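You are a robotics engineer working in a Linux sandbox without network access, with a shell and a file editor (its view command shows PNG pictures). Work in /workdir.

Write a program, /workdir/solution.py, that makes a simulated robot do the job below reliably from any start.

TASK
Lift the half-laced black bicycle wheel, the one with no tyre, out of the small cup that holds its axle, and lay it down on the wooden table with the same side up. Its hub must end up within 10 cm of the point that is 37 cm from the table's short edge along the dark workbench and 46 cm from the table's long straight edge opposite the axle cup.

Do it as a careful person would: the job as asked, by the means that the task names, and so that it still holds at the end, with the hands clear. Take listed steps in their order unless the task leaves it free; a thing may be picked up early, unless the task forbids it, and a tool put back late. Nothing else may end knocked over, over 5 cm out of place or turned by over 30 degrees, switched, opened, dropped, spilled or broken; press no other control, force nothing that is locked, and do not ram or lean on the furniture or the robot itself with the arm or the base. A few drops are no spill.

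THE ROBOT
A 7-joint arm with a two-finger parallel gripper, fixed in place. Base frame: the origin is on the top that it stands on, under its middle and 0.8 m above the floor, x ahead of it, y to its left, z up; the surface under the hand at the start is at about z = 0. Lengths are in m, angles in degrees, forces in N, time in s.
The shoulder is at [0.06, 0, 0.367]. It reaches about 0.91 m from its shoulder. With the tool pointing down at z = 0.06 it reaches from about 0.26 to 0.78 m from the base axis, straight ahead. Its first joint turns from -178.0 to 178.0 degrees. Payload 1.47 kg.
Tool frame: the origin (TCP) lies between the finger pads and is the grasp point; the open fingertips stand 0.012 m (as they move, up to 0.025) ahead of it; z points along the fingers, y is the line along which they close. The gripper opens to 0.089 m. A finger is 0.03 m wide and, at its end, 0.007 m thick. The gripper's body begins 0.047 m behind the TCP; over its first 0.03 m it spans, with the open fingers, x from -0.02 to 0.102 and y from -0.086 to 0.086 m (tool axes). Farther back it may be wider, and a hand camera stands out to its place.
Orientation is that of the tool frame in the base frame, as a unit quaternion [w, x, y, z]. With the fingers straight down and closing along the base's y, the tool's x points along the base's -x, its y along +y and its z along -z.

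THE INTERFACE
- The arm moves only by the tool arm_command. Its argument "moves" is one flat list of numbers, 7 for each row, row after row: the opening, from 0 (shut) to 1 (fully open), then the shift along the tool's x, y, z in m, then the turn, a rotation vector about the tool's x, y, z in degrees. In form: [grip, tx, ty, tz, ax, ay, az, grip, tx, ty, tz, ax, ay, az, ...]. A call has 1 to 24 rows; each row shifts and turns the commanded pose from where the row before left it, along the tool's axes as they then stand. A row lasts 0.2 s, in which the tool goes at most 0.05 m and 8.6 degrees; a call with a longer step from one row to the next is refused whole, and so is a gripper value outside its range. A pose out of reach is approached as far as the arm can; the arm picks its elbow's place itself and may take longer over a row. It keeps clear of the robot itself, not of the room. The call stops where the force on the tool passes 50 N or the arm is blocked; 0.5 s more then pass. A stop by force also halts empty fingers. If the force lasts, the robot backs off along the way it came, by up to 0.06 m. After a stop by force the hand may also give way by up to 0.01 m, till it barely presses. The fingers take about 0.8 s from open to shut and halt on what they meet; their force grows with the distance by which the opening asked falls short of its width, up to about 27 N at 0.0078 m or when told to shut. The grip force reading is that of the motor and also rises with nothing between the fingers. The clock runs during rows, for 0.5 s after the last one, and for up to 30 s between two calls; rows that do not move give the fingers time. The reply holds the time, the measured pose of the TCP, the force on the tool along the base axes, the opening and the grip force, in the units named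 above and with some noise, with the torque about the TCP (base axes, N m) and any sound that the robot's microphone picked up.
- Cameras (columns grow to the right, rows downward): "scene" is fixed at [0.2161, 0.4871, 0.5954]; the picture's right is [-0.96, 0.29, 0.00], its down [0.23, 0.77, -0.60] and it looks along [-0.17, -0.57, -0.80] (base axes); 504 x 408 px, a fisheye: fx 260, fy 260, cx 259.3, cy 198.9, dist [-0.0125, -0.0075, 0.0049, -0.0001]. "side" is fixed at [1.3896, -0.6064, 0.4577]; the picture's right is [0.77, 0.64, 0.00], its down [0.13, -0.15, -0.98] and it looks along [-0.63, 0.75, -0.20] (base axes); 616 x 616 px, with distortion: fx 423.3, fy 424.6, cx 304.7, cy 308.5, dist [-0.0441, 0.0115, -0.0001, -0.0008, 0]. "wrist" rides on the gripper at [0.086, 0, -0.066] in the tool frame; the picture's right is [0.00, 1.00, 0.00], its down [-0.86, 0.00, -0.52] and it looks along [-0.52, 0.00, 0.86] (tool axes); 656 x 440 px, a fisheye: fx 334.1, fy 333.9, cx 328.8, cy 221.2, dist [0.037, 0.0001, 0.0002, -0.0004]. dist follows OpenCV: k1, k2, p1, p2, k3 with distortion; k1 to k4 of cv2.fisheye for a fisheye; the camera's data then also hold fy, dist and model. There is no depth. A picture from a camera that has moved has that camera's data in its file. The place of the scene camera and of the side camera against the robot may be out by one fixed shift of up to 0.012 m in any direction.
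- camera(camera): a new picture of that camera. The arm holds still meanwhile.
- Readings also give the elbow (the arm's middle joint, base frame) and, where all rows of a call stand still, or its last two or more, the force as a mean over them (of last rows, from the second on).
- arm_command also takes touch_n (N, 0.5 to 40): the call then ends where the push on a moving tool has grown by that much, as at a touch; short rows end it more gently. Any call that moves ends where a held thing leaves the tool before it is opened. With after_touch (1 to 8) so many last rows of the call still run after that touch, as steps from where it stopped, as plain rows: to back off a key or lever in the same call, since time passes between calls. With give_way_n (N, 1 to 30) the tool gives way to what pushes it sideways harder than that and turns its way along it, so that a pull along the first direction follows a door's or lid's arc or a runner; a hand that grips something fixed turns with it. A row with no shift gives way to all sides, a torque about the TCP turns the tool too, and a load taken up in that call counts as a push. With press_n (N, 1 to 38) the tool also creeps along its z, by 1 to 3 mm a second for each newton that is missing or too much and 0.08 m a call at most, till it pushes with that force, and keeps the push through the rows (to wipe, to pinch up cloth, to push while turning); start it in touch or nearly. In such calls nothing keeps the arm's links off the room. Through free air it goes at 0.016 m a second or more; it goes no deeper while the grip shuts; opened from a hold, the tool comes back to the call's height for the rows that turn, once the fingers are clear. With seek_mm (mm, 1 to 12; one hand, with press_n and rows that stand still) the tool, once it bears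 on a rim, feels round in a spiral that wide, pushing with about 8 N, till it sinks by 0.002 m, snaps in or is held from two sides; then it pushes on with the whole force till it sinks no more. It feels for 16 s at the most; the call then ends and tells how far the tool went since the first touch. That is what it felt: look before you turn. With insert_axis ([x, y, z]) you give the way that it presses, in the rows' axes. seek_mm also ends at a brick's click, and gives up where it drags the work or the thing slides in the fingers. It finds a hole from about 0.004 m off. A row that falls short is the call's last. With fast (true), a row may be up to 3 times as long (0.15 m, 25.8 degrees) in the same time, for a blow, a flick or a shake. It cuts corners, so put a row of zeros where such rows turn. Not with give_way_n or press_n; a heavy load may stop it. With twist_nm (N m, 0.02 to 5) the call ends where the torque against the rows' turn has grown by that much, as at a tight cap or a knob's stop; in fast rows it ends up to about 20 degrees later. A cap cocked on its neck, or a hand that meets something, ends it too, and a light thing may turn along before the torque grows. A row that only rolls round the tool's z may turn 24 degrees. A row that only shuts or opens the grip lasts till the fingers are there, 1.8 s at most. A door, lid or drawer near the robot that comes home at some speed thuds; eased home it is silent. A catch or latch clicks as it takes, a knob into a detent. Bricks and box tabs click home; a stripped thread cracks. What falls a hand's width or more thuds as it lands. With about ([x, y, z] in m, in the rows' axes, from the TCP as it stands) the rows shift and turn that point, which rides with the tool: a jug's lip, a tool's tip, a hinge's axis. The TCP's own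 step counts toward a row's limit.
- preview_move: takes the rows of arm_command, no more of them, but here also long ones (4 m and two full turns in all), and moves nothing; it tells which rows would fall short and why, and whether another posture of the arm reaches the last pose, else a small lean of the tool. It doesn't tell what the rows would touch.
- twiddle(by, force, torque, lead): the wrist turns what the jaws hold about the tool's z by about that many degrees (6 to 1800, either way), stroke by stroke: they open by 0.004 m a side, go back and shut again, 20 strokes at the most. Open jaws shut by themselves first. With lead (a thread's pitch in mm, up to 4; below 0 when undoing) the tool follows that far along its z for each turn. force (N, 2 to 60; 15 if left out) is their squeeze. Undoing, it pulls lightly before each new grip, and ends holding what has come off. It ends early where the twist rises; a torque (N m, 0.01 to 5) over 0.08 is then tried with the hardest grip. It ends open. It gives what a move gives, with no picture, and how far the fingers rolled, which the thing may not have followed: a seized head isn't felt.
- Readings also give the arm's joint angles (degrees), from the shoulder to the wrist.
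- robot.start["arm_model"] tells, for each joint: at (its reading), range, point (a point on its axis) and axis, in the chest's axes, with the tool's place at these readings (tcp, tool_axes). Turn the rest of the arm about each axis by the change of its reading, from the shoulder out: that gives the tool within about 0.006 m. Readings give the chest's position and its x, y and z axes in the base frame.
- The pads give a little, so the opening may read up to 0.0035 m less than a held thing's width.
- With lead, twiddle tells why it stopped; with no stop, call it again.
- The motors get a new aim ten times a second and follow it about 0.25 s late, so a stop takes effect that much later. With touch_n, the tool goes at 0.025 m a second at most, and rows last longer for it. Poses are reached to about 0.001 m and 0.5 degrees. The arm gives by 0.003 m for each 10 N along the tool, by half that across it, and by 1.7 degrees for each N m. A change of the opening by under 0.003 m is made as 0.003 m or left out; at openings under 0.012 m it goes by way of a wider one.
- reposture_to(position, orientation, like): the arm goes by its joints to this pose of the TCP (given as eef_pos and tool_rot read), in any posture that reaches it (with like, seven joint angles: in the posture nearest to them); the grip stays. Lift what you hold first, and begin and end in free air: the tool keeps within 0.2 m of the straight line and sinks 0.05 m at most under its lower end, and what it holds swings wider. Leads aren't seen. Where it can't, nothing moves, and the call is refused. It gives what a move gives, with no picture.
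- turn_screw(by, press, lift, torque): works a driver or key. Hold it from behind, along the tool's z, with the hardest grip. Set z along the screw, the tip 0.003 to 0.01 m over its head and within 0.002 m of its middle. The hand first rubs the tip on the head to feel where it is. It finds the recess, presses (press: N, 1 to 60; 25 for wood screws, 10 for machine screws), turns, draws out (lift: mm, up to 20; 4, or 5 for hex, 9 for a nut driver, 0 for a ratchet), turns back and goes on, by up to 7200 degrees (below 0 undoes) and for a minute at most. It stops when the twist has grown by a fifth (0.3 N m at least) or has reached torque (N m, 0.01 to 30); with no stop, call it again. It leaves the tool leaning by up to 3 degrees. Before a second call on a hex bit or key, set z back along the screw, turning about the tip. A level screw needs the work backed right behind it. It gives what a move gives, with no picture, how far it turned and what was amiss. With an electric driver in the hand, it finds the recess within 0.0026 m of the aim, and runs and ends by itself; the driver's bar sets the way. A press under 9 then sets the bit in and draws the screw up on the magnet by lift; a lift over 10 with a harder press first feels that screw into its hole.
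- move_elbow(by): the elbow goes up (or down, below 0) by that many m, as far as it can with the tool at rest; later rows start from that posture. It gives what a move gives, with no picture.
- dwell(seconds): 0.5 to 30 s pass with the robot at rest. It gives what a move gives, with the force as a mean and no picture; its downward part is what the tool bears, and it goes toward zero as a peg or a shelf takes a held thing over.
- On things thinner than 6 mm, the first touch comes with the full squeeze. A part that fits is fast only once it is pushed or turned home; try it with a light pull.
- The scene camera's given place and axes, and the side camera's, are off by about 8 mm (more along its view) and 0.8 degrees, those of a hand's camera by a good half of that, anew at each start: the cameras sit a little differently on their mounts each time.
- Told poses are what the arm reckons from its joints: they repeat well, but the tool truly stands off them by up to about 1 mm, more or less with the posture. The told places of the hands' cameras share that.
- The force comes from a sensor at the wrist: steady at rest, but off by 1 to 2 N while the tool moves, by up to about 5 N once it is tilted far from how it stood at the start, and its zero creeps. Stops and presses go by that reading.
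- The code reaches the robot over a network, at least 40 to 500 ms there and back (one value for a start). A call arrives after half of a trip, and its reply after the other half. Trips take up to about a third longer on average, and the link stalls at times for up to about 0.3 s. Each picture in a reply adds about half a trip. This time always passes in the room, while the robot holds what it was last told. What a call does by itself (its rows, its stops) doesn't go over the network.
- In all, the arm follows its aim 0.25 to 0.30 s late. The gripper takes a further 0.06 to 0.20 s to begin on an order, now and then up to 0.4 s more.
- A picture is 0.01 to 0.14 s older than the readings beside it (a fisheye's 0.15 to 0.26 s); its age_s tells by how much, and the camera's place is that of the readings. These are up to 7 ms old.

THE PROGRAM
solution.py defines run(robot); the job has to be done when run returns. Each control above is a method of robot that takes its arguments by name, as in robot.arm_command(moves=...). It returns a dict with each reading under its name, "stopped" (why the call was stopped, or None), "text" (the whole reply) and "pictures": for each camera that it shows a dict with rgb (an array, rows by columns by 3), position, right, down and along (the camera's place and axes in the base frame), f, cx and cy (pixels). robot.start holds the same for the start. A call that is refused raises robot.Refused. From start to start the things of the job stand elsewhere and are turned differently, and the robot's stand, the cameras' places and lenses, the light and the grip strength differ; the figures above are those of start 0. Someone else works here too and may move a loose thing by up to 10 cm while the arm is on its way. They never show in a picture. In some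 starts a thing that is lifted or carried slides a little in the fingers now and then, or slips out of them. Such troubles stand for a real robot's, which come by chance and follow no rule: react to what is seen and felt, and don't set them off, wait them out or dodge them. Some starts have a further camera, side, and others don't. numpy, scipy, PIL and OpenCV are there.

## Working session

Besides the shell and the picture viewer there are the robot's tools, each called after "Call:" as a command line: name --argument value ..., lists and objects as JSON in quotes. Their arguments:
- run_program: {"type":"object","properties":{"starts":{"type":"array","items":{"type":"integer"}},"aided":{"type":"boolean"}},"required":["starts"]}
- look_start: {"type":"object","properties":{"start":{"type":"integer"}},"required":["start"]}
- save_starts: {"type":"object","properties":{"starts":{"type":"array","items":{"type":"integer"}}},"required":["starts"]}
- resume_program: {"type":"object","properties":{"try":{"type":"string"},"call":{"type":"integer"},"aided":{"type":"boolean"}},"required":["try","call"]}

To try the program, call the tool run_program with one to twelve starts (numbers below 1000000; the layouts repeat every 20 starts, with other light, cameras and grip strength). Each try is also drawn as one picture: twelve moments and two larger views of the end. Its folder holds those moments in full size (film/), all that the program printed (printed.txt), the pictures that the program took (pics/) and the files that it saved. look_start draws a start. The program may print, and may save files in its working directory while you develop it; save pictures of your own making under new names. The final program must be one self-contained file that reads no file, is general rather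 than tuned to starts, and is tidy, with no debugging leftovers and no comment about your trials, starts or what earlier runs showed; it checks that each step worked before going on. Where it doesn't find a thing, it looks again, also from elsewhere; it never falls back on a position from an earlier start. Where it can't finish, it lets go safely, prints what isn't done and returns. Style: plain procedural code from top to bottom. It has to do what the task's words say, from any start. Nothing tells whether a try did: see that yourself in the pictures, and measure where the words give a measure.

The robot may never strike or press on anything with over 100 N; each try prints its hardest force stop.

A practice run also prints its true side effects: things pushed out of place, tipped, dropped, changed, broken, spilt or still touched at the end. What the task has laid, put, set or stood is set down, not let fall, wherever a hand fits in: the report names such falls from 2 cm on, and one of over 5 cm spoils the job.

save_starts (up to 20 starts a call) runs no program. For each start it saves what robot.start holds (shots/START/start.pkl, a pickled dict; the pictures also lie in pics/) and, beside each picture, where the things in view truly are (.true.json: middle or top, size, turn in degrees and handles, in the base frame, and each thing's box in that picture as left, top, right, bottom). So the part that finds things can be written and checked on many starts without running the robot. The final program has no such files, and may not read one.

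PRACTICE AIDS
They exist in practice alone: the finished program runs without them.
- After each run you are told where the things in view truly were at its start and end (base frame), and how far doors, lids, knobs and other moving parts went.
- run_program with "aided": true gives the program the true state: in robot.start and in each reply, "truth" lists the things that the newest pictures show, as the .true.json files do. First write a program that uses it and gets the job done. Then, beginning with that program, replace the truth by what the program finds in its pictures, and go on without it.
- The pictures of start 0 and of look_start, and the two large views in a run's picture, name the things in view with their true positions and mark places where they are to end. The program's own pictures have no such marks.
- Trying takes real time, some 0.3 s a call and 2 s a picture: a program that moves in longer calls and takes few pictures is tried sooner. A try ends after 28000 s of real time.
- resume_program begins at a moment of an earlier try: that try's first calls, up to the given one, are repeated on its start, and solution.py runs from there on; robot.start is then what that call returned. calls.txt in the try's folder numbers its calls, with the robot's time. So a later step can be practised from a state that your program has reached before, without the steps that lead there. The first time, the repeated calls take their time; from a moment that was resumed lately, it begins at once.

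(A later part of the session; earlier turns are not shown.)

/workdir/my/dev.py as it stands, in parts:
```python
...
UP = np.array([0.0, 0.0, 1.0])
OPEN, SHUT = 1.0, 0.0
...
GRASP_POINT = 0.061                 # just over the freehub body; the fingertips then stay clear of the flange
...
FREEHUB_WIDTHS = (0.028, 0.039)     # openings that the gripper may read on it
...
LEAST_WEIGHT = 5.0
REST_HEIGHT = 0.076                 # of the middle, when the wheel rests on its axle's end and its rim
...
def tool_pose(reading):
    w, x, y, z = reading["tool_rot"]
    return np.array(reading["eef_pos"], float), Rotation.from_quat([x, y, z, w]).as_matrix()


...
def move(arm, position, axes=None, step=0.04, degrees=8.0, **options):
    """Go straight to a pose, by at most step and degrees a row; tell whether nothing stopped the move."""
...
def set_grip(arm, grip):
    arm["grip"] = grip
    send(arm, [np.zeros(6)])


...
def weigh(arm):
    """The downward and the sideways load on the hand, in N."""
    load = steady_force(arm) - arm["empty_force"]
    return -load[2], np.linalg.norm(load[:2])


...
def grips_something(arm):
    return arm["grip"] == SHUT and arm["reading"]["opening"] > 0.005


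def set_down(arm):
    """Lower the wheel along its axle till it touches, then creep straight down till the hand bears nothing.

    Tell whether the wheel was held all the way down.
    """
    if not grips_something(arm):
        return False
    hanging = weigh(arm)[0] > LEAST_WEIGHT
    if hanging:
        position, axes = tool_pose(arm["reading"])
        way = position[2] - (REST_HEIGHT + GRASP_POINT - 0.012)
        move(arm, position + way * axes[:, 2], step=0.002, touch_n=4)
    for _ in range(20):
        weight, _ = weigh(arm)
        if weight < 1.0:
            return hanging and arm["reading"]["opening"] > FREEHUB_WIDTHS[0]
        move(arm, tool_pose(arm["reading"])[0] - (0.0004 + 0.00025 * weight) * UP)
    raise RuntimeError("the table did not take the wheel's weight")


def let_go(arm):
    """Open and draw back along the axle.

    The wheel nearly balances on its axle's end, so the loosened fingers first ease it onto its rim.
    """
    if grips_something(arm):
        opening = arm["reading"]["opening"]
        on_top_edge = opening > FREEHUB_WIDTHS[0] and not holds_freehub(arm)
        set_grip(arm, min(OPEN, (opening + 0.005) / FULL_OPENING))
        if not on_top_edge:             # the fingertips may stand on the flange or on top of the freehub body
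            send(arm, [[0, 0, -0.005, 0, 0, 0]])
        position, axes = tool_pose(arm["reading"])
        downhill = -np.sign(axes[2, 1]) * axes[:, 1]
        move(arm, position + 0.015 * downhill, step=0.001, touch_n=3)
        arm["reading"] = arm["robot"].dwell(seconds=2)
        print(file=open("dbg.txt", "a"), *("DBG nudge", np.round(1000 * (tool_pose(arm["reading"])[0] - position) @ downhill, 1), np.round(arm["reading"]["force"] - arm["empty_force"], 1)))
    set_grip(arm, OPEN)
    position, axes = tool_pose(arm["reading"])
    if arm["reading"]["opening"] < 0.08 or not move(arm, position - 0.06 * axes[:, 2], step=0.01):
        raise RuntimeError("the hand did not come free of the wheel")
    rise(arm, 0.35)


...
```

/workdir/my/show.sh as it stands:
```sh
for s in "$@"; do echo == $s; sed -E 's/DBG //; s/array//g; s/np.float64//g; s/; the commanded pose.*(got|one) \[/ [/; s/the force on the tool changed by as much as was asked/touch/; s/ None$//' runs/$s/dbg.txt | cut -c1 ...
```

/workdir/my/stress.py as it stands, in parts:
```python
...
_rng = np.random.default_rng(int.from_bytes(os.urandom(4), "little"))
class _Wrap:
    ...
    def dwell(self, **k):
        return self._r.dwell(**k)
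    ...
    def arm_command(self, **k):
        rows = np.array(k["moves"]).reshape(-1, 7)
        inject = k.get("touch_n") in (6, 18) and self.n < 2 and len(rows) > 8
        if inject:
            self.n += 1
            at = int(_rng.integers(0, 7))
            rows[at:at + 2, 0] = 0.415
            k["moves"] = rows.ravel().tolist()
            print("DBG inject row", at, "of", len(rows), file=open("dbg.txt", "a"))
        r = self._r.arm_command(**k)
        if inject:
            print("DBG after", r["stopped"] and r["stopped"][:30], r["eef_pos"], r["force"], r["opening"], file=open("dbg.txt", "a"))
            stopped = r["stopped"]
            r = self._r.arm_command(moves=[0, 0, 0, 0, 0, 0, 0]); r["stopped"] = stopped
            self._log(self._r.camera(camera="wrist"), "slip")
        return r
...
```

```bash
cd /workdir; cp my/dev.py my/v6_dev.py; python - <<'EOF'
s = open('my/dev.py').read()
old = s[s.index("def set_down(arm):"):s.index("def let_go(arm):")]
new = '''def unload(arm):
    """Creep down or up till the hand neither bears the wheel nor presses on it; tell whether it came to that."""
    for _ in range(20):
        weight, _ = weigh(arm)
        if -1.5 < weight < 1.0:
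            return True
        move(arm, tool_pose(arm["reading"])[0] - (0.0004 * np.sign(weight) + 0.00025 * weight) * UP)
    return False


def set_down(arm):
    """Lower the wheel along its axle till the table bears it; tell whether it was held all the way down."""
    if not grips_something(arm):
        return False
    hanging = weigh(arm)[0] > LEAST_WEIGHT
    if hanging:
        position, axes = tool_pose(arm["reading"])
        way = position[2] - (REST_HEIGHT + GRASP_POINT - 0.012)
        move(arm, position + way * axes[:, 2], step=0.002, touch_n=4)
    if not unload(arm):
        raise RuntimeError("the table did not take the wheel's weight")
    return hanging and arm["reading"]["opening"] > FREEHUB_WIDTHS[0]


'''
s = s.replace(old, new)
s = s.replace('''        arm["reading"] = arm["robot"].dwell(seconds=2)
        print(file''', '''        arm["reading"] = arm["robot"].dwell(seconds=2)
        print(file''')
s = s.replace('''np.round(arm["reading"]["force"] - arm["empty_force"], 1)))
    set_grip(arm, OPEN)''', '''np.round(arm["reading"]["force"] - arm["empty_force"], 1)))
        unload(arm)
    set_grip(arm, OPEN)''')
open('my/dev.py','w').write(s)
t = open('my/stress.py').read()
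t = t.replace("at = int(_rng.integers(0, 7))", "at = int(_rng.integers(4, 8))")
open('my/stress_late.py','w').write(t)
EOF
cat my/dev.py my/stress_late.py > solution.py; python -c "import solution"; sed -n '/^def unload/,/^def lies_at/p' my/dev.py
```

```text
def unload(arm):
    """Creep down or up till the hand neither bears the wheel nor presses on it; tell whether it came to that."""
    for _ in range(20):
        weight, _ = weigh(arm)
        if -1.5 < weight < 1.0:
            return True
        move(arm, tool_pose(arm["reading"])[0] - (0.0004 * np.sign(weight) + 0.00025 * weight) * UP)
    return False


def set_down(arm):
    """Lower the wheel along its axle till the table bears it; tell whether it was held all the way down."""
    if not grips_something(arm):
        return False
    hanging = weigh(arm)[0] > LEAST_WEIGHT
    if hanging:
        position, axes = tool_pose(arm["reading"])
        way = position[2] - (REST_HEIGHT + GRASP_POINT - 0.012)
        move(arm, position + way * axes[:, 2], step=0.002, touch_n=4)
    if not unload(arm):
        raise RuntimeError("the table did not take the wheel's weight")
    return hanging and arm["reading"]["opening"] > FREEHUB_WIDTHS[0]


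def let_go(arm):
    """Open and draw back along the axle.

    The wheel nearly balances on its axle's end, so the loosened fingers first ease it onto its rim.
    """
    if grips_something(arm):
        opening = arm["reading"]["opening"]
        on_top_edge = opening > FREEHUB_WIDTHS[0] and not holds_freehub(arm)
        set_grip(arm, min(OPEN, (opening + 0.005) / FULL_OPENING))
        if not on_top_edge:             # the fingertips may stand on the flange or on top of the freehub body
            send(arm, [[0, 0, -0.005, 0, 0, 0]])
        position, axes = tool_pose(arm["reading"])
        downhill = -np.sign(axes[2, 1]) * axes[:, 1]
        move(arm, position + 0.015 * downhill, step=0.001, touch_n=3)
        arm["reading"] = arm["robot"].dwell(seconds=2)
        print(file=open("dbg.txt", "a"), *("DBG nudge", np.round(1000 * (tool_pose(arm["reading"])[0] - position) @ downhill, 1), np.round(arm["reading"]["force"] - arm["empty_force"], 1)))
        unload(arm)
    set_grip(arm, OPEN)
    position, axes = tool_pose(arm["reading"])
    if arm["reading"]["opening"] < 0.08 or not move(arm, position - 0.06 * axes[:, 2], step=0.01):
        raise RuntimeError("the hand did not come free of the wheel")
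    rise(arm, 0.35)


def lies_at(wheel, goal):
```

Call:
run_program --starts '[4202,4204,4205,4206,4207,4208,4210,4211,4213,4215,4216,4218]' --aided true

```text
start 4202: the program ran to its end; ended at 423 s after 266 calls; force stops 0; side effects: none; picture: runs/032_start4202/film.png
truly, at the start (base frame, m): bicycle wheel middle [0.655, 0.185, 0.077], turned -64.0 degrees; lacing table top [0.226, -0.028, 0.0], turned -45.0 degrees
truly, at the end (base frame, m): bicycle wheel middle [0.511, -0.116, 0.074], turned -65.0 degrees; lacing table top [0.226, -0.028, 0.0], turned -45.0 degrees
The wheel has not been laid at its place yet.
The wheel has not been laid at its place yet.
The wheel has not been laid at its place yet.
The wheel has not been laid at its place yet.
Done: the wheel lies on the table, its hub 3.5 cm from the goal.

start 4204: the program ran to its end; ended at 265 s after 180 calls; force stops 0; side effects: none; picture: runs/032_start4204/film.png
truly, at the start (base frame, m): bicycle wheel middle [0.655, 0.115, 0.077], turned -64.0 degrees; lacing table top [0.226, -0.099, 0.0], turned -45.0 degrees
truly, at the end (base frame, m): bicycle wheel middle [0.495, -0.194, 0.074], turned -64.0 degrees; lacing table top [0.226, -0.099, 0.0], turned -45.0 degrees
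The wheel has not been laid at its place yet.
The wheel has not been laid at its place yet.
Done: the wheel lies on the table, its hub 1.8 cm from the goal.

start 4205: the program ran to its end; ended at 255 s after 180 calls; force stops 0; side effects: none; picture: runs/032_start4205/film.png
truly, at the start (base frame, m): bicycle wheel middle [0.69, 0.15, 0.077], turned -64.0 degrees; lacing table top [0.262, -0.064, 0.0], turned -45.0 degrees
truly, at the end (base frame, m): bicycle wheel middle [0.508, -0.165, 0.074], turned -64.0 degrees; lacing table top [0.262, -0.064, 0.0], turned -45.0 degrees
The wheel has not been laid at its place yet.
The wheel has not been laid at its place yet.
Done: the wheel lies on the table, its hub 0.2 cm from the goal.

start 4206: the program ran to its end; ended at 263 s after 184 calls; force stops 0; side effects: none; picture: runs/032_start4206/film.png
truly, at the start (base frame, m): bicycle wheel middle [0.725, 0.115, 0.077], turned -64.0 degrees; lacing table top [0.297, -0.099, 0.0], turned -45.0 degrees
truly, at the end (base frame, m): bicycle wheel middle [0.547, -0.196, 0.074], turned -65.0 degrees; lacing table top [0.297, -0.099, 0.0], turned -45.0 degrees
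The wheel has not been laid at its place yet.
The wheel has not been laid at its place yet.
Done: the wheel lies on the table, its hub 0.1 cm from the goal.

start 4207: the program ran to its end; ended at 261 s after 174 calls; force stops 0; side effects: none; picture: runs/032_start4207/film.png
truly, at the start (base frame, m): bicycle wheel middle [0.619, 0.15, 0.077], turned -64.0 degrees; lacing table top [0.191, -0.064, 0.0], turned -45.0 degrees
truly, at the end (base frame, m): bicycle wheel middle [0.49, -0.16, 0.074], turned -64.0 degrees; lacing table top [0.191, -0.064, 0.0], turned -45.0 degrees
The wheel has not been laid at its place yet.
The wheel has not been laid at its place yet.
Done: the wheel lies on the table, its hub 4.8 cm from the goal.

start 4208: the program ran to its end; ended at 320 s after 178 calls; force stops 0; side effects: none; picture: runs/032_start4208/film.png
truly, at the start (base frame, m): bicycle wheel middle [0.655, 0.185, 0.077], turned -64.0 degrees; lacing table top [0.226, -0.028, 0.0], turned -45.0 degrees; spoke key middle [0.314, -0.497, 0.004], turned -45.0 degrees
truly, at the end (base frame, m): bicycle wheel middle [0.505, -0.117, 0.074], turned -64.0 degrees; lacing table top [0.226, -0.028, 0.0], turned -45.0 degrees
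The wheel has not been laid at its place yet.
The wheel has not been laid at its place yet.
Done: the wheel lies on the table, its hub 3.2 cm from the goal.

start 4210: the program ran to its end; ended at 243 s after 169 calls; force stops 0; side effects: none; picture: runs/032_start4210/film.png
truly, at the start (base frame, m): bicycle wheel middle [0.69, 0.15, 0.077], turned -64.0 degrees; lacing table top [0.262, -0.064, 0.0], turned -45.0 degrees
truly, at the end (base frame, m): bicycle wheel middle [0.52, -0.165, 0.074], turned -64.0 degrees; lacing table top [0.262, -0.064, 0.0], turned -45.0 degrees
The wheel has not been laid at its place yet.
The wheel has not been laid at its place yet.
Done: the wheel lies on the table, its hub 0.9 cm from the goal.

start 4211: the program ran to its end; ended at 302 s after 174 calls; force stops 0; side effects: none; picture: runs/032_start4211/film.png
truly, at the start (base frame, m): bicycle wheel middle [0.69, 0.15, 0.077], turned -64.0 degrees; lacing table top [0.262, -0.064, 0.0], turned -45.0 degrees
truly, at the end (base frame, m): bicycle wheel middle [0.511, -0.163, 0.074], turned -64.0 degrees; lacing table top [0.262, -0.064, 0.0], turned -45.0 degrees
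The wheel has not been laid at its place yet.
The wheel has not been laid at its place yet.
Done: the wheel lies on the table, its hub 0.3 cm from the goal.

start 4213: the program ran to its end; ended at 289 s after 176 calls; force stops 0; side effects: none; picture: runs/032_start4213/film.png
truly, at the start (base frame, m): bicycle wheel middle [0.69, 0.15, 0.077], turned -64.0 degrees; lacing table top [0.262, -0.064, 0.0], turned -45.0 degrees
truly, at the end (base frame, m): bicycle wheel middle [0.52, -0.166, 0.074], turned -64.0 degrees; lacing table top [0.262, -0.064, 0.0], turned -45.0 degrees
The wheel has not been laid at its place yet.
The wheel has not been laid at its place yet.
Done: the wheel lies on the table, its hub 0.9 cm from the goal.

start 4215: the program ran to its end; ended at 264 s after 180 calls; force stops 0; side effects: none; picture: runs/032_start4215/film.png
truly, at the start (base frame, m): bicycle wheel middle [0.619, 0.15, 0.077], turned -64.0 degrees; lacing table top [0.191, -0.064, 0.0], turned -45.0 degrees
truly, at the end (base frame, m): bicycle wheel middle [0.488, -0.157, 0.074], turned -70.0 degrees; lacing table top [0.191, -0.064, 0.0], turned -45.0 degrees
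The wheel has not been laid at its place yet.
The wheel has not been laid at its place yet.
Done: the wheel lies on the table, its hub 4.6 cm from the goal.

start 4216: the program ran to its end; ended at 373 s after 264 calls; force stops 0; side effects: none; picture: runs/032_start4216/film.png
truly, at the start (base frame, m): bicycle wheel middle [0.69, 0.221, 0.077], turned -64.0 degrees; lacing table top [0.262, 0.007, 0.0], turned -45.0 degrees
truly, at the end (base frame, m): bicycle wheel middle [0.512, -0.092, 0.074], turned -66.0 degrees; lacing table top [0.262, 0.007, 0.0], turned -45.0 degrees
The wheel has not been laid at its place yet.
The wheel has not been laid at its place yet.
The wheel has not been laid at its place yet.
The wheel has not been laid at its place yet.
Done: the wheel lies on the table, its hub 0.2 cm from the goal.

start 4218: the program ran to its end; ended at 271 s after 184 calls; force stops 0; side effects: none; picture: runs/032_start4218/film.png
truly, at the start (base frame, m): bicycle wheel middle [0.761, 0.15, 0.077], turned -64.0 degrees; lacing table top [0.332, -0.064, 0.0], turned -45.0 degrees; nipple dish middle [0.233, 0.248, 0.011], turned -45.0 degrees
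truly, at the end (base frame, m): bicycle wheel middle [0.581, -0.163, 0.074], turned -64.0 degrees; lacing table top [0.332, -0.064, 0.0], turned -45.0 degrees
The wheel has not been laid at its place yet.
The wheel has not been laid at its place yet.
Done: the wheel lies on the table, its hub 0.2 cm from the goal.
```

```bash
cd /workdir; for d in runs/032_*; do bash my/show.sh $(basename $d) | grep "==\|inject\|after\|nudge\|truth"; done
```

```text
== 032_start4202
inject row 6 of 10
after None [0.6136, 0.1435, 0.1527] [3.2, 2.3, 3.3] 0.0307
truth slip [0.624, 0.153, 0.074] 10 [-0.07, 0.219]
nudge 0.5 [ 0.1 -0.1  0.4]
inject row 4 of 24
after stopped in row 6: the force on [0.6037, 0.125, 0.1445] [0.0, -0.2, 0.4] 0.0372
truth slip [0.613, 0.133, 0.074] 10 [-0.063, 0.212]
nudge 4.5 [0.8 0.4 0.3]
nudge 4.4 [-0.1 -0.3 -0.4]
nudge 5.7 [-0.2 -0.3  0.3]
nudge 3.4 [ 0.6 -0.5  0. ]
== 032_start4204
inject row 7 of 10
after None [0.614, 0.0729, 0.1584] [2.3, 1.7, 4.1] 0.0189
truth slip [0.624, 0.084, 0.074] 10 [-0.071, 0.219]
nudge 3.9 [0.8 0.3 0.2]
inject row 4 of 24
after stopped in row 7: the force on [0.6025, 0.0517, 0.1486] [-1.4, -1.4, 3.6] 0.0321
truth slip [0.61, 0.062, 0.074] 9 [-0.059, 0.208]
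nudge 6.3 [0.1 0.1 0. ]
nudge 6.9 [ 0.   0.3 -0.2]
== 032_start4205
inject row 7 of 11
after None [0.652, 0.1093, 0.1573] [2.6, 2.2, 3.3] 0.0305
truth slip [0.66, 0.12, 0.074] 10 [-0.07, 0.219]
nudge 1.5 [0.1 0.3 0.1]
inject row 5 of 24
after stopped in row 7: the force on [0.6409, 0.0867, 0.1473] [-0.3, -0.2, 0.0] 0.0372
truth slip [0.643, 0.099, 0.074] 10 [-0.052, 0.201]
nudge 3.3 [ 0.4  0.3 -0.1]
nudge 5.7 [ 0.  -0.1  0.3]
== 032_start4206
inject row 4 of 11
after None [0.6822, 0.0714, 0.1482] [0.4, 0.0, -2.2] 0.0326
truth slip [0.693, 0.08, 0.077] 11 [-0.068, 0.223]
nudge 2.6 [0.4 0.5 0.2]
inject row 6 of 23
after stopped in row 8: the force on [0.6688, 0.0446, 0.145] [0.2, 0.4, -0.6] 0.0371
truth slip [0.677, 0.053, 0.074] 9 [-0.059, 0.208]
nudge 5.8 [0.3 0.2 0. ]
nudge 4.8 [-0.3 -0.2  0. ]
== 032_start4207
inject row 5 of 10
after None [0.58, 0.1096, 0.1582] [3.1, 2.9, 4.9] 0.0188
truth slip [0.589, 0.122, 0.074] 10 [-0.07, 0.219]
nudge 4.6 [ 0.  -0.2  0. ]
inject row 4 of 23
after stopped in row 6: the force on [0.5663, 0.0878, 0.1468] [-0.1, -0.1, 0.2] 0.0372
truth slip [0.576, 0.095, 0.074] 9 [-0.063, 0.211]
nudge 4.9 [0.2 0.1 0. ]
nudge 3.7 [-0.1  0.1  0.1]
== 032_start4208
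inject row 7 of 10
after stopped in row 10: the force o [0.6199, 0.1483, 0.1579] [-1.1, -1.3, 4.7] 0.0188
truth slip [0.63, 0.158, 0.074] 9 [-0.062, 0.21]
nudge 6.0 [0.2 0.2 0.2]
inject row 7 of 24
after stopped in row 9: the force on [0.6065, 0.1202, 0.1471] [0.2, 0.3, -0.2] 0.0372
truth slip [0.611, 0.133, 0.074] 10 [-0.07, 0.219]
nudge 3.8 [0.8 0.1 0.2]
nudge 1.2 [ 0.1 -0.1  0.1]
== 032_start4210
inject row 5 of 11
after stopped in row 11: the force o [0.6504, 0.1089, 0.1586] [0.3, -0.3, -0.3] 0.0185
truth slip [0.662, 0.119, 0.074] 10 [-0.07, 0.219]
nudge 3.5 [ 0.4 -0.3  0.2]
inject row 6 of 24
after stopped in row 8: the force on [0.6402, 0.0856, 0.147] [0.2, -0.1, -0.2] 0.0372
truth slip [0.649, 0.093, 0.074] 8 [-0.057, 0.206]
nudge 5.4 [0.1 0.5 0.5]
nudge 4.0 [ 0.1  0.3 -0.1]
== 032_start4211
inject row 5 of 10
after None [0.6486, 0.1086, 0.1582] [3.5, 2.5, 3.8] 0.0189
truth slip [0.659, 0.12, 0.074] 10 [-0.07, 0.219]
nudge 0.2 [0. 0. 0.]
inject row 7 of 23
after stopped in row 9: the force on [0.6316, 0.0798, 0.1468] [0.4, -0.4, 0.2] 0.0371
truth slip [0.641, 0.088, 0.074] 9 [-0.058, 0.207]
nudge 5.1 [0.7 0.7 0.6]
nudge 6.4 [0.4 0.7 0.4]
== 032_start4213
inject row 6 of 10
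after None [0.6492, 0.1104, 0.1582] [2.5, 2.4, 5.4] 0.0187
truth slip [0.66, 0.121, 0.074] 10 [-0.07, 0.219]
nudge 0.7 [-0.1 -0.2 -0.2]
inject row 5 of 23
after stopped in row 7: the force on [0.6378, 0.0892, 0.1477] [0.2, -0.4, 0.1] 0.0439
truth slip [0.648, 0.098, 0.074] 10 [-0.065, 0.214]
nudge 4.6 [-0.2 -0.1  0. ]
nudge 3.8 [0.3 0.5 0.7]
== 032_start4215
inject row 4 of 11
after None [0.5748, 0.1057, 0.1473] [0.0, 0.0, -2.0] 0.032
truth slip [0.583, 0.111, 0.074] 5 [-0.032, 0.181]
nudge 13.3 [ 0.2  0.1 -0.1]
inject row 4 of 23
after stopped in row 6: the force on [0.5595, 0.0781, 0.1443] [0.4, 0.4, 0.0] 0.0367
truth slip [0.567, 0.088, 0.074] 9 [-0.056, 0.205]
nudge 5.8 [ 0.3  0.2 -0.1]
nudge 2.2 [-0.1  0.1 -0.1]
== 032_start4216
inject row 7 of 11
after stopped in row 11: the force o [0.6568, 0.1806, 0.1594] [-0.8, -0.5, 0.1] 0.0185
truth slip [0.663, 0.194, 0.074] 10 [-0.065, 0.214]
nudge 4.7 [0.5 0.5 0.2]
inject row 7 of 24
after stopped in row 9: the force on [0.6393, 0.1529, 0.147] [0.1, 0.3, -0.1] 0.0385
truth slip [0.648, 0.161, 0.074] 9 [-0.064, 0.213]
nudge 5.3 [0.7 0.4 0.6]
nudge 3.8 [-0.1 -0.3  0.1]
nudge 11.3 [0.5 0.5 0.3]
nudge 5.9 [-0.2  0.3 -0.1]
== 032_start4218
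inject row 5 of 11
after None [0.7211, 0.11, 0.155] [4.1, 2.7, 5.2] 0.0296
truth slip [0.733, 0.12, 0.074] 10 [-0.07, 0.218]
nudge 2.7 [ 0.   0.2 -0.4]
inject row 6 of 24
after stopped in row 8: the force on [0.7077, 0.0806, 0.1458] [-0.9, -1.7, 2.8] 0.0374
truth slip [0.716, 0.09, 0.074] 9 [-0.058, 0.207]
nudge 6.7 [-0.1 -0.1  0. ]
nudge 6.0 [-0.2  0.5  0.2]
```

```bash
cd /workdir; grep -v DBG my/dev.py > solution.py; python -c "import solution"; rm -rf __pycache__; awk 'length>120' solution.py; grep -n "truth\|open(\|dbg\|import" solution.py; python -m pyflakes solution.py 2>/dev/null; wc -l solution.py; cp solution.py my/v7_final.py; cp my/dev.py my/v7_dev.py
```

```text
6:import cv2
7:import numpy as np
8:from scipy.ndimage import map_coordinates, maximum_filter
9:from scipy.optimize import least_squares
10:from scipy.spatial.transform import Rotation
578 solution.py
```

Call:
run_program --starts '[730400,730401,730402,730403,730404,730405,730406,730407,730408,730409]'

```text
start 730400: the program ran to its end; ended at 245 s after 174 calls; force stops 0; side effects: none; picture: runs/033_start730400/film.png
truly, at the start (base frame, m): bicycle wheel middle [0.69, 0.15, 0.077], turned -64.0 degrees; lacing table top [0.262, -0.064, 0.0], turned -45.0 degrees
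truly, at the end (base frame, m): bicycle wheel middle [0.524, -0.167, 0.074], turned -71.0 degrees; lacing table top [0.262, -0.064, 0.0], turned -45.0 degrees
The wheel has not been laid at its place yet.
The wheel has not been laid at its place yet.
Done: the wheel lies on the table, its hub 1.4 cm from the goal.

start 730401: the program ran to its end; ended at 115 s after 79 calls; force stops 0; side effects: none; picture: runs/033_start730401/film.png
truly, at the start (base frame, m): bicycle wheel middle [0.69, 0.15, 0.077], turned -64.0 degrees; lacing table top [0.262, -0.064, 0.0], turned -45.0 degrees
truly, at the end (base frame, m): bicycle wheel middle [0.507, -0.175, 0.074], turned -70.0 degrees; lacing table top [0.262, -0.064, 0.0], turned -45.0 degrees
Done: the wheel lies on the table, its hub 1.0 cm from the goal.

start 730402: the program ran to its end; ended at 131 s after 83 calls; force stops 0; side effects: none; picture: runs/033_start730402/film.png
truly, at the start (base frame, m): bicycle wheel middle [0.655, 0.185, 0.077], turned -64.0 degrees; lacing table top [0.226, -0.028, 0.0], turned -45.0 degrees
truly, at the end (base frame, m): bicycle wheel middle [0.501, -0.113, 0.074], turned -66.0 degrees; lacing table top [0.226, -0.028, 0.0], turned -45.0 degrees
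Done: the wheel lies on the table, its hub 2.7 cm from the goal.

start 730403: the program ran to its end; ended at 120 s after 81 calls; force stops 0; side effects: none; picture: runs/033_start730403/film.png
truly, at the start (base frame, m): bicycle wheel middle [0.69, 0.15, 0.077], turned -64.0 degrees; lacing table top [0.262, -0.064, 0.0], turned -45.0 degrees; nipple dish middle [0.163, 0.248, 0.011], turned -45.0 degrees
truly, at the end (base frame, m): bicycle wheel middle [0.514, -0.163, 0.074], turned -65.0 degrees; lacing table top [0.262, -0.064, 0.0], turned -45.0 degrees
Done: the wheel lies on the table, its hub 0.3 cm from the goal.

start 730404: the program ran to its end; ended at 134 s after 79 calls; force stops 0; side effects: none; picture: runs/033_start730404/film.png
truly, at the start (base frame, m): bicycle wheel middle [0.655, 0.115, 0.077], turned -64.0 degrees; lacing table top [0.226, -0.099, 0.0], turned -45.0 degrees
truly, at the end (base frame, m): bicycle wheel middle [0.504, -0.2, 0.074], turned -66.0 degrees; lacing table top [0.226, -0.099, 0.0], turned -45.0 degrees
Done: the wheel lies on the table, its hub 2.7 cm from the goal.

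start 730405: the program ran to its end; ended at 127 s after 81 calls; force stops 0; side effects: none; picture: runs/033_start730405/film.png
truly, at the start (base frame, m): bicycle wheel middle [0.69, 0.15, 0.077], turned -64.0 degrees; lacing table top [0.262, -0.064, 0.0], turned -45.0 degrees
truly, at the end (base frame, m): bicycle wheel middle [0.519, -0.166, 0.074], turned -65.0 degrees; lacing table top [0.262, -0.064, 0.0], turned -45.0 degrees
Done: the wheel lies on the table, its hub 0.8 cm from the goal.

start 730406: the program ran to its end; ended at 127 s after 85 calls; force stops 0; side effects: none; picture: runs/033_start730406/film.png
truly, at the start (base frame, m): bicycle wheel middle [0.725, 0.115, 0.077], turned -64.0 degrees; lacing table top [0.297, -0.099, 0.0], turned -45.0 degrees
truly, at the end (base frame, m): bicycle wheel middle [0.578, -0.149, 0.074], turned -67.0 degrees; lacing table top [0.297, -0.099, 0.0], turned -45.0 degrees
Done: the wheel lies on the table, its hub 5.5 cm from the goal.

start 730407: the program ran to its end; ended at 182 s after 122 calls; force stops 0; side effects: none; picture: runs/033_start730407/film.png
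truly, at the start (base frame, m): bicycle wheel middle [0.619, 0.15, 0.077], turned -64.0 degrees; lacing table top [0.191, -0.064, 0.0], turned -45.0 degrees
truly, at the end (base frame, m): bicycle wheel middle [0.487, -0.156, 0.074], turned -64.0 degrees; lacing table top [0.191, -0.064, 0.0], turned -45.0 degrees
The wheel has not been laid at its place yet.
Done: the wheel lies on the table, its hub 4.5 cm from the goal.

start 730408: the program ran to its end; ended at 122 s after 79 calls; force stops 0; side effects: none; picture: runs/033_start730408/film.png
truly, at the start (base frame, m): bicycle wheel middle [0.655, 0.185, 0.077], turned -64.0 degrees; lacing table top [0.226, -0.028, 0.0], turned -45.0 degrees; nipple dish middle [0.127, 0.283, 0.011], turned -45.0 degrees
truly, at the end (base frame, m): bicycle wheel middle [0.502, -0.111, 0.074], turned -65.0 degrees; lacing table top [0.226, -0.028, 0.0], turned -45.0 degrees
Done: the wheel lies on the table, its hub 2.9 cm from the goal.

start 730409: the program ran to its end; ended at 132 s after 83 calls; force stops 0; side effects: none; picture: runs/033_start730409/film.png
truly, at the start (base frame, m): bicycle wheel middle [0.619, 0.15, 0.077], turned -64.0 degrees; lacing table top [0.191, -0.064, 0.0], turned -45.0 degrees
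truly, at the end (base frame, m): bicycle wheel middle [0.495, -0.159, 0.074], turned -65.0 degrees; lacing table top [0.191, -0.064, 0.0], turned -45.0 degrees
Done: the wheel lies on the table, its hub 5.3 cm from the goal.
```

```bash
cd /workdir; ls runs/033_start730400; sed -n 1,400p runs/033_start730400/calls.txt | awk 'NR>=22 && NR<=75' | tr '\n' ';' | cut -c1-2000
```

```text
calls.txt
film
film.png
pics
printed.txt
solution.py
22 33.6 s camera;23 35.0 s arm_command;24 37.4 s arm_command;25 38.5 s dwell;26 40.6 s arm_command;27 41.8 s dwell;28 41.9 s camera;29 44.9 s arm_command;30 45.9 s dwell;31 47.2 s dwell;32 48.2 s dwell;33 49.1 s arm_command;34 50.1 s dwell;35 51.0 s arm_command;36 52.0 s dwell;37 52.8 s arm_command;38 53.9 s dwell;39 54.7 s arm_command;40 55.8 s dwell;41 57.4 s arm_command;42 58.5 s dwell;43 59.3 s arm_command;44 60.3 s dwell;45 61.3 s arm_command;46 62.1 s arm_command;47 64.8 s arm_command;48 67.4 s dwell;49 68.4 s dwell;50 69.8 s arm_command;51 71.6 s arm_command;52 73.1 s arm_command;53 74.1 s arm_command;54 76.8 s reposture_to;55 77.9 s dwell;56 77.9 s camera;57 81.2 s arm_command;58 82.3 s dwell;59 82.3 s camera;60 85.1 s arm_command;61 86.1 s dwell;62 86.2 s camera;63 90.6 s arm_command;64 91.7 s dwell;65 91.7 s camera;66 95.6 s arm_command;67 98.6 s arm_command;68 99.7 s dwell;69 99.7 s camera;70 102.6 s dwell;71 102.7 s camera;72 104.2 s arm_command;73 105.2 s dwell;74 105.3 s camera;75 106.6 s arm_command;
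```

View /workdir/runs/033_start730400/film.png

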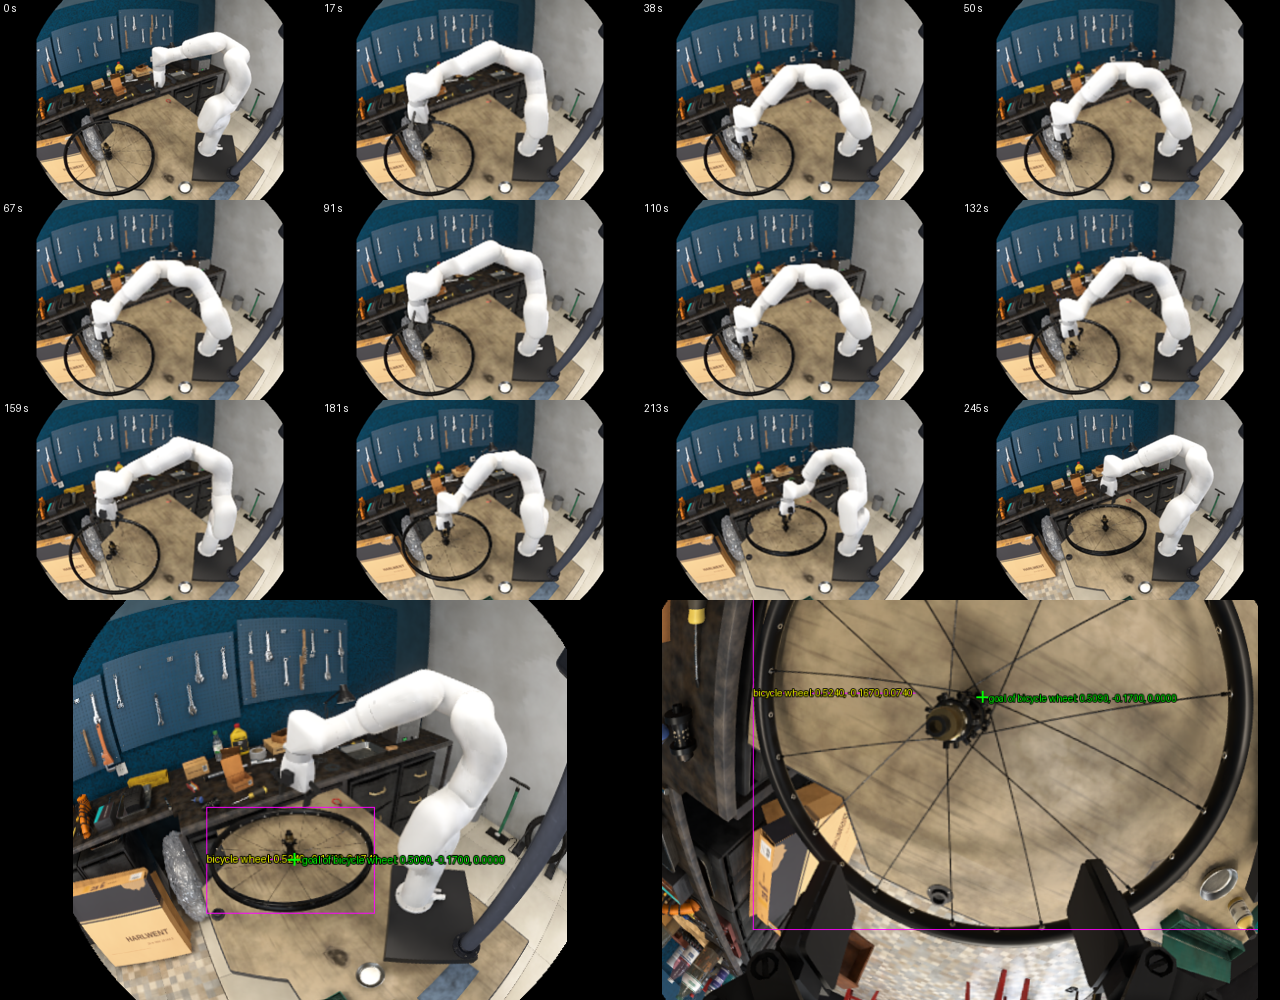

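```bash
cd /workdir; cat my/truthlog.py; cat my/dev.py my/truthlog.py > solution.py; python -c "import solution"
```

```text
# --- test harness
_run = run
class _Wrap:
    def __init__(self, robot):
        self._r = robot; self.start = robot.start; self.Refused = robot.Refused; self.n = 0
    def _log(self, r, tag):
        for t in r.get("truth", []) or []:
            if t["name"] == "bicycle wheel":
                print("DBG truth", tag, t["centre"], t.get("tilt"), t["foot_top_z"], file=open("dbg.txt", "a"))
    def camera(self, **k):
        r = self._r.camera(**k)
        if r["pictures"]["wrist"]["position"][2] < 0.3: self._log(r, "look")
        return r
    def dwell(self, **k):
        return self._r.dwell(**k)
    def reposture_to(self, **k):
        return self._r.reposture_to(**k)
    def arm_command(self, **k):
        r = self._r.arm_command(**k)
        if r["stopped"] and k.get("touch_n") in (6, None): self._log(self._r.camera(camera="wrist"), "stop")
        return r
def run(robot):
    _run(_Wrap(robot))
```

Call:
run_program --starts '[730400,730406,730407]' --aided true

```text
start 730400: the program ran to its end; ended at 187 s after 130 calls; force stops 0; side effects: none; picture: runs/034_start730400/film.png
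truly, at the start (base frame, m): bicycle wheel middle [0.69, 0.15, 0.077], turned -64.0 degrees; lacing table top [0.262, -0.064, 0.0], turned -45.0 degrees
truly, at the end (base frame, m): bicycle wheel middle [0.51, -0.161, 0.074], turned -70.0 degrees; lacing table top [0.262, -0.064, 0.0], turned -45.0 degrees
The wheel has not been laid at its place yet.
Done: the wheel lies on the table, its hub 0.3 cm from the goal.

start 730406: the program ran to its end; ended at 261 s after 183 calls; force stops 0; side effects: none; picture: runs/034_start730406/film.png
truly, at the start (base frame, m): bicycle wheel middle [0.725, 0.115, 0.077], turned -64.0 degrees; lacing table top [0.297, -0.099, 0.0], turned -45.0 degrees
truly, at the end (base frame, m): bicycle wheel middle [0.55, -0.196, 0.074], turned -68.0 degrees; lacing table top [0.297, -0.099, 0.0], turned -45.0 degrees
The wheel has not been laid at its place yet.
The wheel has not been laid at its place yet.
Done: the wheel lies on the table, its hub 0.1 cm from the goal.

start 730407: the program ran to its end; ended at 119 s after 79 calls; force stops 0; side effects: none; picture: runs/034_start730407/film.png
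truly, at the start (base frame, m): bicycle wheel middle [0.619, 0.15, 0.077], turned -64.0 degrees; lacing table top [0.191, -0.064, 0.0], turned -45.0 degrees
truly, at the end (base frame, m): bicycle wheel middle [0.485, -0.154, 0.074], turned -64.0 degrees; lacing table top [0.191, -0.064, 0.0], turned -45.0 degrees
Done: the wheel lies on the table, its hub 4.4 cm from the goal.
```

```bash
cd /workdir; cp my/v7_final.py solution.py; for d in runs/034_*; do bash my/show.sh $(basename $d); done
```

```text
== 034_start730400
fine (([0.6886, 0.1499, 0.0766]), (-136.0), (10.8), ([ 1., -1., -0.,  2.,  4.,  6.]))
shows 111 127 [0.  0.5]
lean -135.0 0.7686469050007882 [ 0.51184094 -0.16118512  0.        ] [ 0.51184094 -0.16118512  0.        ]
shows 73 86 [0.5 0.5]
weigh 39.1 [0.6794, 0.142, 0.1363] [0.5, -0.2, 0.0] [0.01, 0.07, 0.01] 0.0888 0.1
truth look [0.689, 0.149, 0.077] 11 [-0.073, 0.227]
slide 0.002 33.5
weigh 44.8 [0.6786, 0.1415, 0.1575] [0.0, -0.3, -8.8] [-0.01, 0.08, 0.0] 0.0348 28.2
truth look [0.688, 0.148, 0.097] 11 [-0.048, 0.243]
slide 0.001 32.4
weigh 49.6 [0.6436, 0.1063, 0.151] [0.4, 0.1, -8.8] [-0.06, 0.14, 0.0] 0.0335 27.4
truth look [0.654, 0.112, 0.086] 10 [-0.052, 0.223]
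slide 0.007 34.2
weigh 57.1 [0.5903, 0.0054, 0.1467] [-0.1, 0.1, -8.8] [-0.08, 0.07, 0.0] 0.0335 27.5
truth look [0.6, 0.011, 0.081] 10 [-0.056, 0.219]
slide 0.007 32.4
truth stop [0.592, -0.007, 0.075] 6 [-0.038, 0.189]
stop stopped in row 5: touch [0.5828, -0.0115, 0.1472] [0.2, -0.4, -8.7] 0.0324
weigh 61.1 [0.5826, -0.0104, 0.1471] [0.0, -0.2, -8.7] [-0.01, 0.07, 0.0] 0.0324 28.3
truth look [0.592, -0.006, 0.075] 6 [-0.038, 0.188]
slide 0.014 33.3
weigh 63.4 [0.5826, -0.0104, 0.1471] [0.0, 0.0, -8.8] [-0.04, 0.06, 0.0] 0.0324 27.6
stop stopped in row 3: touch [0.5825, -0.0104, 0.1466] [0.2, -0.2, -8.3] 0.0324
weigh 65.7 [0.5828, -0.0106, 0.1466] [0.1, -0.3, -8.7] [0.0, 0.08, 0.01] 0.0324 27.9
weigh 67.6 [0.5837, -0.011, 0.1464] [0.5, -0.5, -0.6] [-0.03, 0.03, -0.01] 0.0324 27.8
truth look [0.593, -0.006, 0.075] 6 [-0.041, 0.19]
slide 0.013 35.9
stop stopped in row 15: touch [0.575, -0.0195, 0.1422] [0.6, 0.5, 0.0] 0.0373
nudge 12.3 [ 0.   0.7 -0.1]
weigh 78.3 [0.575, -0.0195, 0.1422] [0.5, 0.6, 0.0] [-0.02, -0.02, 0.01] 0.0373 0.5
fine (([ 0.5857, -0.0105,  0.0742]), (-145.0), (10.3), ([ 1., -1., -0.,  2.,  4.,  6.]))
shows 109 128 [0.5 0.5]
shows 74 86 [0.5 0.5]
weigh 119.5 [0.5768, -0.0168, 0.1342] [-0.1, 0.0, 0.1] [-0.02, -0.02, 0.01] 0.0888 0.1
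truth look [0.587, -0.011, 0.074] 10 [-0.069, 0.218]
slide 0.001 32.8
weigh 125.7 [0.575, -0.019, 0.1446] [0.2, 0.1, -8.6] [-0.08, 0.1, 0.0] 0.034 27.5
truth look [0.584, -0.013, 0.085] 10 [-0.056, 0.225]
slide 0.001 32.4
weigh 133.4 [0.5257, -0.1217, 0.1486] [0.0, 0.1, -8.8] [-0.07, 0.06, 0.0] 0.034 28.0
truth look [0.533, -0.115, 0.088] 9 [-0.053, 0.23]
slide 0.001 33.1
weigh 139.3 [0.5027, -0.17, 0.1491] [0.2, 0.2, -8.8] [-0.1, 0.09, 0.0] 0.034 27.4
stop stopped in row 10: touch [0.5049, -0.1669, 0.1346] [0.2, 0.0, -8.5] 0.034
weigh 143.1 [0.505, -0.1673, 0.1346] [0.4, 0.0, -7.8] [-0.12, 0.05, -0.01] 0.034 27.6
weigh 144.9 [0.5053, -0.1676, 0.1345] [0.0, -0.4, -0.6] [-0.12, 0.04, 0.0] 0.034 27.4
truth look [0.513, -0.161, 0.074] 10 [-0.068, 0.216]
slide 0.001 35.1
stop stopped in row 7: touch [0.5014, -0.1717, 0.1363] [0.4, 0.3, -0.5] 0.0389
nudge 4.1 [ 0.4  0.2 -0.6]
weigh 154.6 [0.5016, -0.1715, 0.1364] [0.4, 0.3, -0.4] [-0.04, 0.04, 0.01] 0.0389 0.1
fine (([ 0.5092, -0.1604,  0.0743]), (-145.0), (10.2), ([ 1., -1., -0.,  2.,  4.,  6.]))
shows 99 129 [0.5 2. ]
== 034_start730406
fine (([0.7268, 0.1143, 0.0775]), (-136.0), (10.7), ([  1.,  -5.,  -6.,  -6.,   8., -10.]))
shows 115 129 [0.  0.5]
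lean -135.0 0.7815323653503866 [ 0.54998964 -0.19680869  0.        ] [ 0.54998964 -0.19680869  0.        ]
shows 82 89 [0.5 0.5]
weigh 40.4 [0.7185, 0.1065, 0.1383] [-0.2, -0.2, 0.1] [0.04, -0.04, 0.0] 0.0889 0.0
truth look [0.726, 0.115, 0.078] 10 [-0.065, 0.22]
slide 0.002 31.7
weigh 46.7 [0.7172, 0.1052, 0.1593] [-0.1, -0.1, -8.6] [-0.04, 0.04, 0.0] 0.0346 25.0
truth look [0.725, 0.114, 0.098] 9 [-0.038, 0.234]
slide 0.002 29.6
weigh 51.8 [0.6835, 0.071, 0.1525] [0.0, -0.2, -8.5] [-0.03, 0.06, 0.01] 0.0346 25.2
truth look [0.691, 0.08, 0.091] 9 [-0.045, 0.227]
slide 0.002 28.7
weigh 59.7 [0.6319, -0.0317, 0.1483] [-0.3, 0.1, -8.6] [-0.06, 0.02, 0.0] 0.0346 25.4
truth look [0.64, -0.023, 0.087] 9 [-0.049, 0.223]
slide 0.002 29.9
truth stop [0.634, -0.035, 0.083] 9 [-0.05, 0.216]
stop stopped in row 5: touch [0.6255, -0.0442, 0.1484] [0.3, -0.7, -8.6] 0.0334
weigh 63.9 [0.6256, -0.0437, 0.1484] [-0.4, -0.2, -8.5] [-0.03, 0.0, 0.0] 0.0334 23.2
truth look [0.634, -0.035, 0.083] 9 [-0.05, 0.215]
slide 0.006 31.1
truth stop [0.591, -0.116, 0.078] 7 [-0.043, 0.198]
stop stopped in row 21: touch [0.584, -0.1242, 0.1492] [-0.1, -0.1, -8.9] 0.0323
weigh 71.3 [0.5841, -0.1237, 0.1493] [-0.2, 0.0, -8.4] [-0.05, 0.01, 0.0] 0.0323 21.3
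truth look [0.591, -0.116, 0.078] 7 [-0.043, 0.198]
slide 0.011 31.5
weigh 73.7 [0.5841, -0.1237, 0.1493] [-0.1, 0.1, -8.6] [-0.06, 0.04, 0.01] 0.0323 21.6
stop stopped in row 4: touch [0.5837, -0.123, 0.146] [-0.1, 0.0, -7.8] 0.0323
weigh 76.3 [0.5839, -0.1232, 0.1461] [-0.2, 0.1, -8.5] [-0.06, 0.03, 0.01] 0.0323 20.9
weigh 78.3 [0.5843, -0.1232, 0.1459] [-0.2, -0.5, -0.8] [-0.1, -0.04, 0.0] 0.0323 21.5
truth look [0.592, -0.115, 0.075] 7 [-0.046, 0.196]
slide 0.011 31.5
stop stopped in row 13: touch [0.5783, -0.1286, 0.1428] [-0.2, 0.5, 0.6] 0.0376
nudge 8.0 [-0.1  0.3  0.1]
weigh 88.9 [0.5783, -0.1285, 0.1427] [-0.3, 0.0, 0.2] [0.0, -0.05, 0.0] 0.0372 0.1
fine (([ 0.5953, -0.1229,  0.0748]), (-111.0), (10.3), ([  1.,  -5.,  -6.,  -6.,   8., -10.]))
shows 99 122 [0.5  1.75]
shows 67 84 [1.  1.5]
weigh 129.4 [0.5907, -0.1333, 0.1348] [-0.5, -0.2, -0.1] [0.04, -0.09, -0.01] 0.0889 0.0
truth look [0.594, -0.122, 0.074] 10 [-0.076, 0.225]
slide 0.001 29.1
weigh 135.1 [0.5897, -0.1357, 0.146] [-0.2, 0.0, -8.6] [-0.07, -0.01, 0.0] 0.0346 26.0
truth look [0.594, -0.124, 0.085] 9 [-0.06, 0.23]
slide 0.0 27.4
weigh 139.4 [0.5835, -0.1294, 0.1473] [-0.4, 0.0, -8.3] [-0.07, 0.0, 0.0] 0.0346 25.9
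truth look [0.591, -0.121, 0.087] 9 [-0.049, 0.222]
slide 0.0 27.4
truth stop [0.585, -0.129, 0.074] 9 [-0.061, 0.21]
stop stopped in row 4: touch [0.5781, -0.1395, 0.1483] [-1.0, -0.6, 0.5] 0.0357
weigh 143.5 [0.5778, -0.1391, 0.1482] [-0.6, -0.4, 1.7] [-0.03, -0.06, 0.0] 0.0319 26.3
weigh 144.7 [0.5778, -0.1391, 0.1482] [-0.5, -0.4, 1.9] [-0.03, -0.07, 0.0] 0.0319 25.6
weigh 145.8 [0.5778, -0.1391, 0.1482] [-0.4, -0.4, 2.0] [-0.04, -0.05, -0.01] 0.0319 26.3
weigh 147.8 [0.5778, -0.1392, 0.1482] [-0.3, -0.2, 0.5] [-0.01, -0.07, 0.0] 0.0319 26.6
truth look [0.585, -0.128, 0.075] 9 [-0.054, 0.203]
slide 0.01 32.9
stop stopped in row 12: touch [0.5731, -0.1443, 0.1473] [0.1, 0.3, 0.7] 0.0369
nudge 6.9 [0.5 0.5 0.3]
weigh 156.8 [0.5731, -0.1441, 0.1471] [-0.2, 0.0, 0.2] [0.0, -0.05, 0.01] 0.0369 0.1
fine (([ 0.5852, -0.1312,  0.0751]), (-143.0), (10.3), ([  1.,  -5.,  -6.,  -6.,   8., -10.]))
shows 106 129 [0.5 1. ]
shows 69 81 [0.5 1.5]
weigh 199.1 [0.5763, -0.1374, 0.1357] [-0.5, 0.2, 0.2] [-0.02, -0.08, -0.01] 0.0889 0.0
truth look [0.585, -0.129, 0.074] 10 [-0.064, 0.213]
slide 0.002 29.0
weigh 204.4 [0.5747, -0.1388, 0.1473] [-0.5, 0.0, -8.5] [-0.06, 0.0, 0.0] 0.0338 26.2
truth look [0.584, -0.131, 0.086] 10 [-0.05, 0.222]
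slide 0.001 28.1
weigh 210.6 [0.5417, -0.2047, 0.1472] [-0.1, 0.0, -8.6] [-0.05, 0.05, 0.0] 0.0338 26.0
stop stopped in row 9: touch [0.543, -0.2027, 0.1361] [-0.4, -0.1, -7.8] 0.0338
weigh 214.1 [0.5433, -0.2029, 0.1362] [-0.3, -0.1, -8.3] [-0.05, 0.01, 0.0] 0.0338 26.0
weigh 216.1 [0.5434, -0.2038, 0.1358] [-0.4, -0.2, -0.1] [0.02, -0.12, 0.02] 0.0338 26.1
truth look [0.552, -0.195, 0.074] 10 [-0.064, 0.213]
slide 0.002 30.3
stop stopped in row 9: touch [0.5391, -0.2075, 0.1377] [0.0, 0.5, 0.9] 0.0391
nudge 4.7 [0.3 0.1 0.5]
weigh 226.7 [0.5392, -0.2074, 0.1377] [-0.3, 0.2, 0.5] [0.02, -0.08, 0.0] 0.0388 0.6
fine (([ 0.551 , -0.1965,  0.075 ]), (-143.0), (10.3), ([  1.,  -5.,  -6.,  -6.,   8., -10.]))
shows 99 129 [0.5 1.5]
== 034_start730407
fine (([0.6188, 0.151 , 0.0769]), (-135.0), (10.8), ([  1.,   3.,   2., -12.,  -0., -12.]))
shows 112 129 [0.5 0.5]
lean -135.0 0.6926105225338614 [ 0.44199589 -0.16007856  0.        ] [ 0.48631224 -0.15226439  0.        ]
shows 71 87 [0.5 1. ]
weigh 39.4 [0.611, 0.1426, 0.1366] [-0.4, -0.6, 0.0] [0.08, -0.06, 0.01] 0.0888 0.1
truth look [0.619, 0.15, 0.077] 11 [-0.071, 0.226]
slide -0.001 36.0
weigh 45.3 [0.6099, 0.1417, 0.1587] [-0.7, 0.0, -9.0] [-0.04, -0.06, 0.0] 0.0348 22.3
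truth look [0.618, 0.148, 0.099] 9 [-0.04, 0.239]
slide 0.0 33.3
weigh 50.3 [0.5751, 0.1073, 0.1491] [-0.4, -0.2, -8.3] [-0.02, 0.0, 0.01] 0.0348 22.4
truth look [0.583, 0.113, 0.09] 9 [-0.049, 0.229]
slide -0.001 32.6
weigh 57.8 [0.5351, -0.0009, 0.1481] [-0.3, -0.3, -8.8] [0.01, 0.02, 0.0] 0.0348 22.8
truth look [0.543, 0.005, 0.089] 9 [-0.05, 0.228]
slide -0.001 34.2
weigh 65.6 [0.4966, -0.1099, 0.148] [-0.6, -0.1, -8.9] [-0.02, -0.02, 0.0] 0.0348 22.8
truth look [0.504, -0.104, 0.089] 9 [-0.05, 0.228]
slide -0.001 34.6
weigh 70.8 [0.4782, -0.161, 0.1474] [-0.5, 0.1, -8.9] [-0.07, -0.02, -0.01] 0.0348 22.8
stop stopped in row 10: touch [0.4792, -0.1596, 0.1337] [-0.1, 0.2, -8.0] 0.0348
weigh 74.5 [0.4797, -0.1602, 0.1339] [-0.3, 0.2, -8.4] [-0.08, 0.02, -0.01] 0.0348 22.9
weigh 76.4 [0.4799, -0.1604, 0.1335] [-0.6, -0.3, -0.2] [0.1, -0.05, 0.02] 0.0348 22.6
truth look [0.487, -0.154, 0.074] 10 [-0.066, 0.215]
slide -0.001 36.0
stop stopped in row 9: touch [0.4761, -0.164, 0.1355] [0.1, 0.4, 0.4] 0.0396
nudge 5.0 [0.3 0.9 0.2]
weigh 86.0 [0.4762, -0.1641, 0.1356] [-0.2, 0.3, 0.3] [0.07, -0.1, 0.01] 0.0396 0.8
fine (([ 0.4856, -0.1535,  0.0743]), (-138.0), (10.3), ([  1.,   3.,   2., -12.,  -0., -12.]))
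shows 103 127 [0.5 1.5]
```

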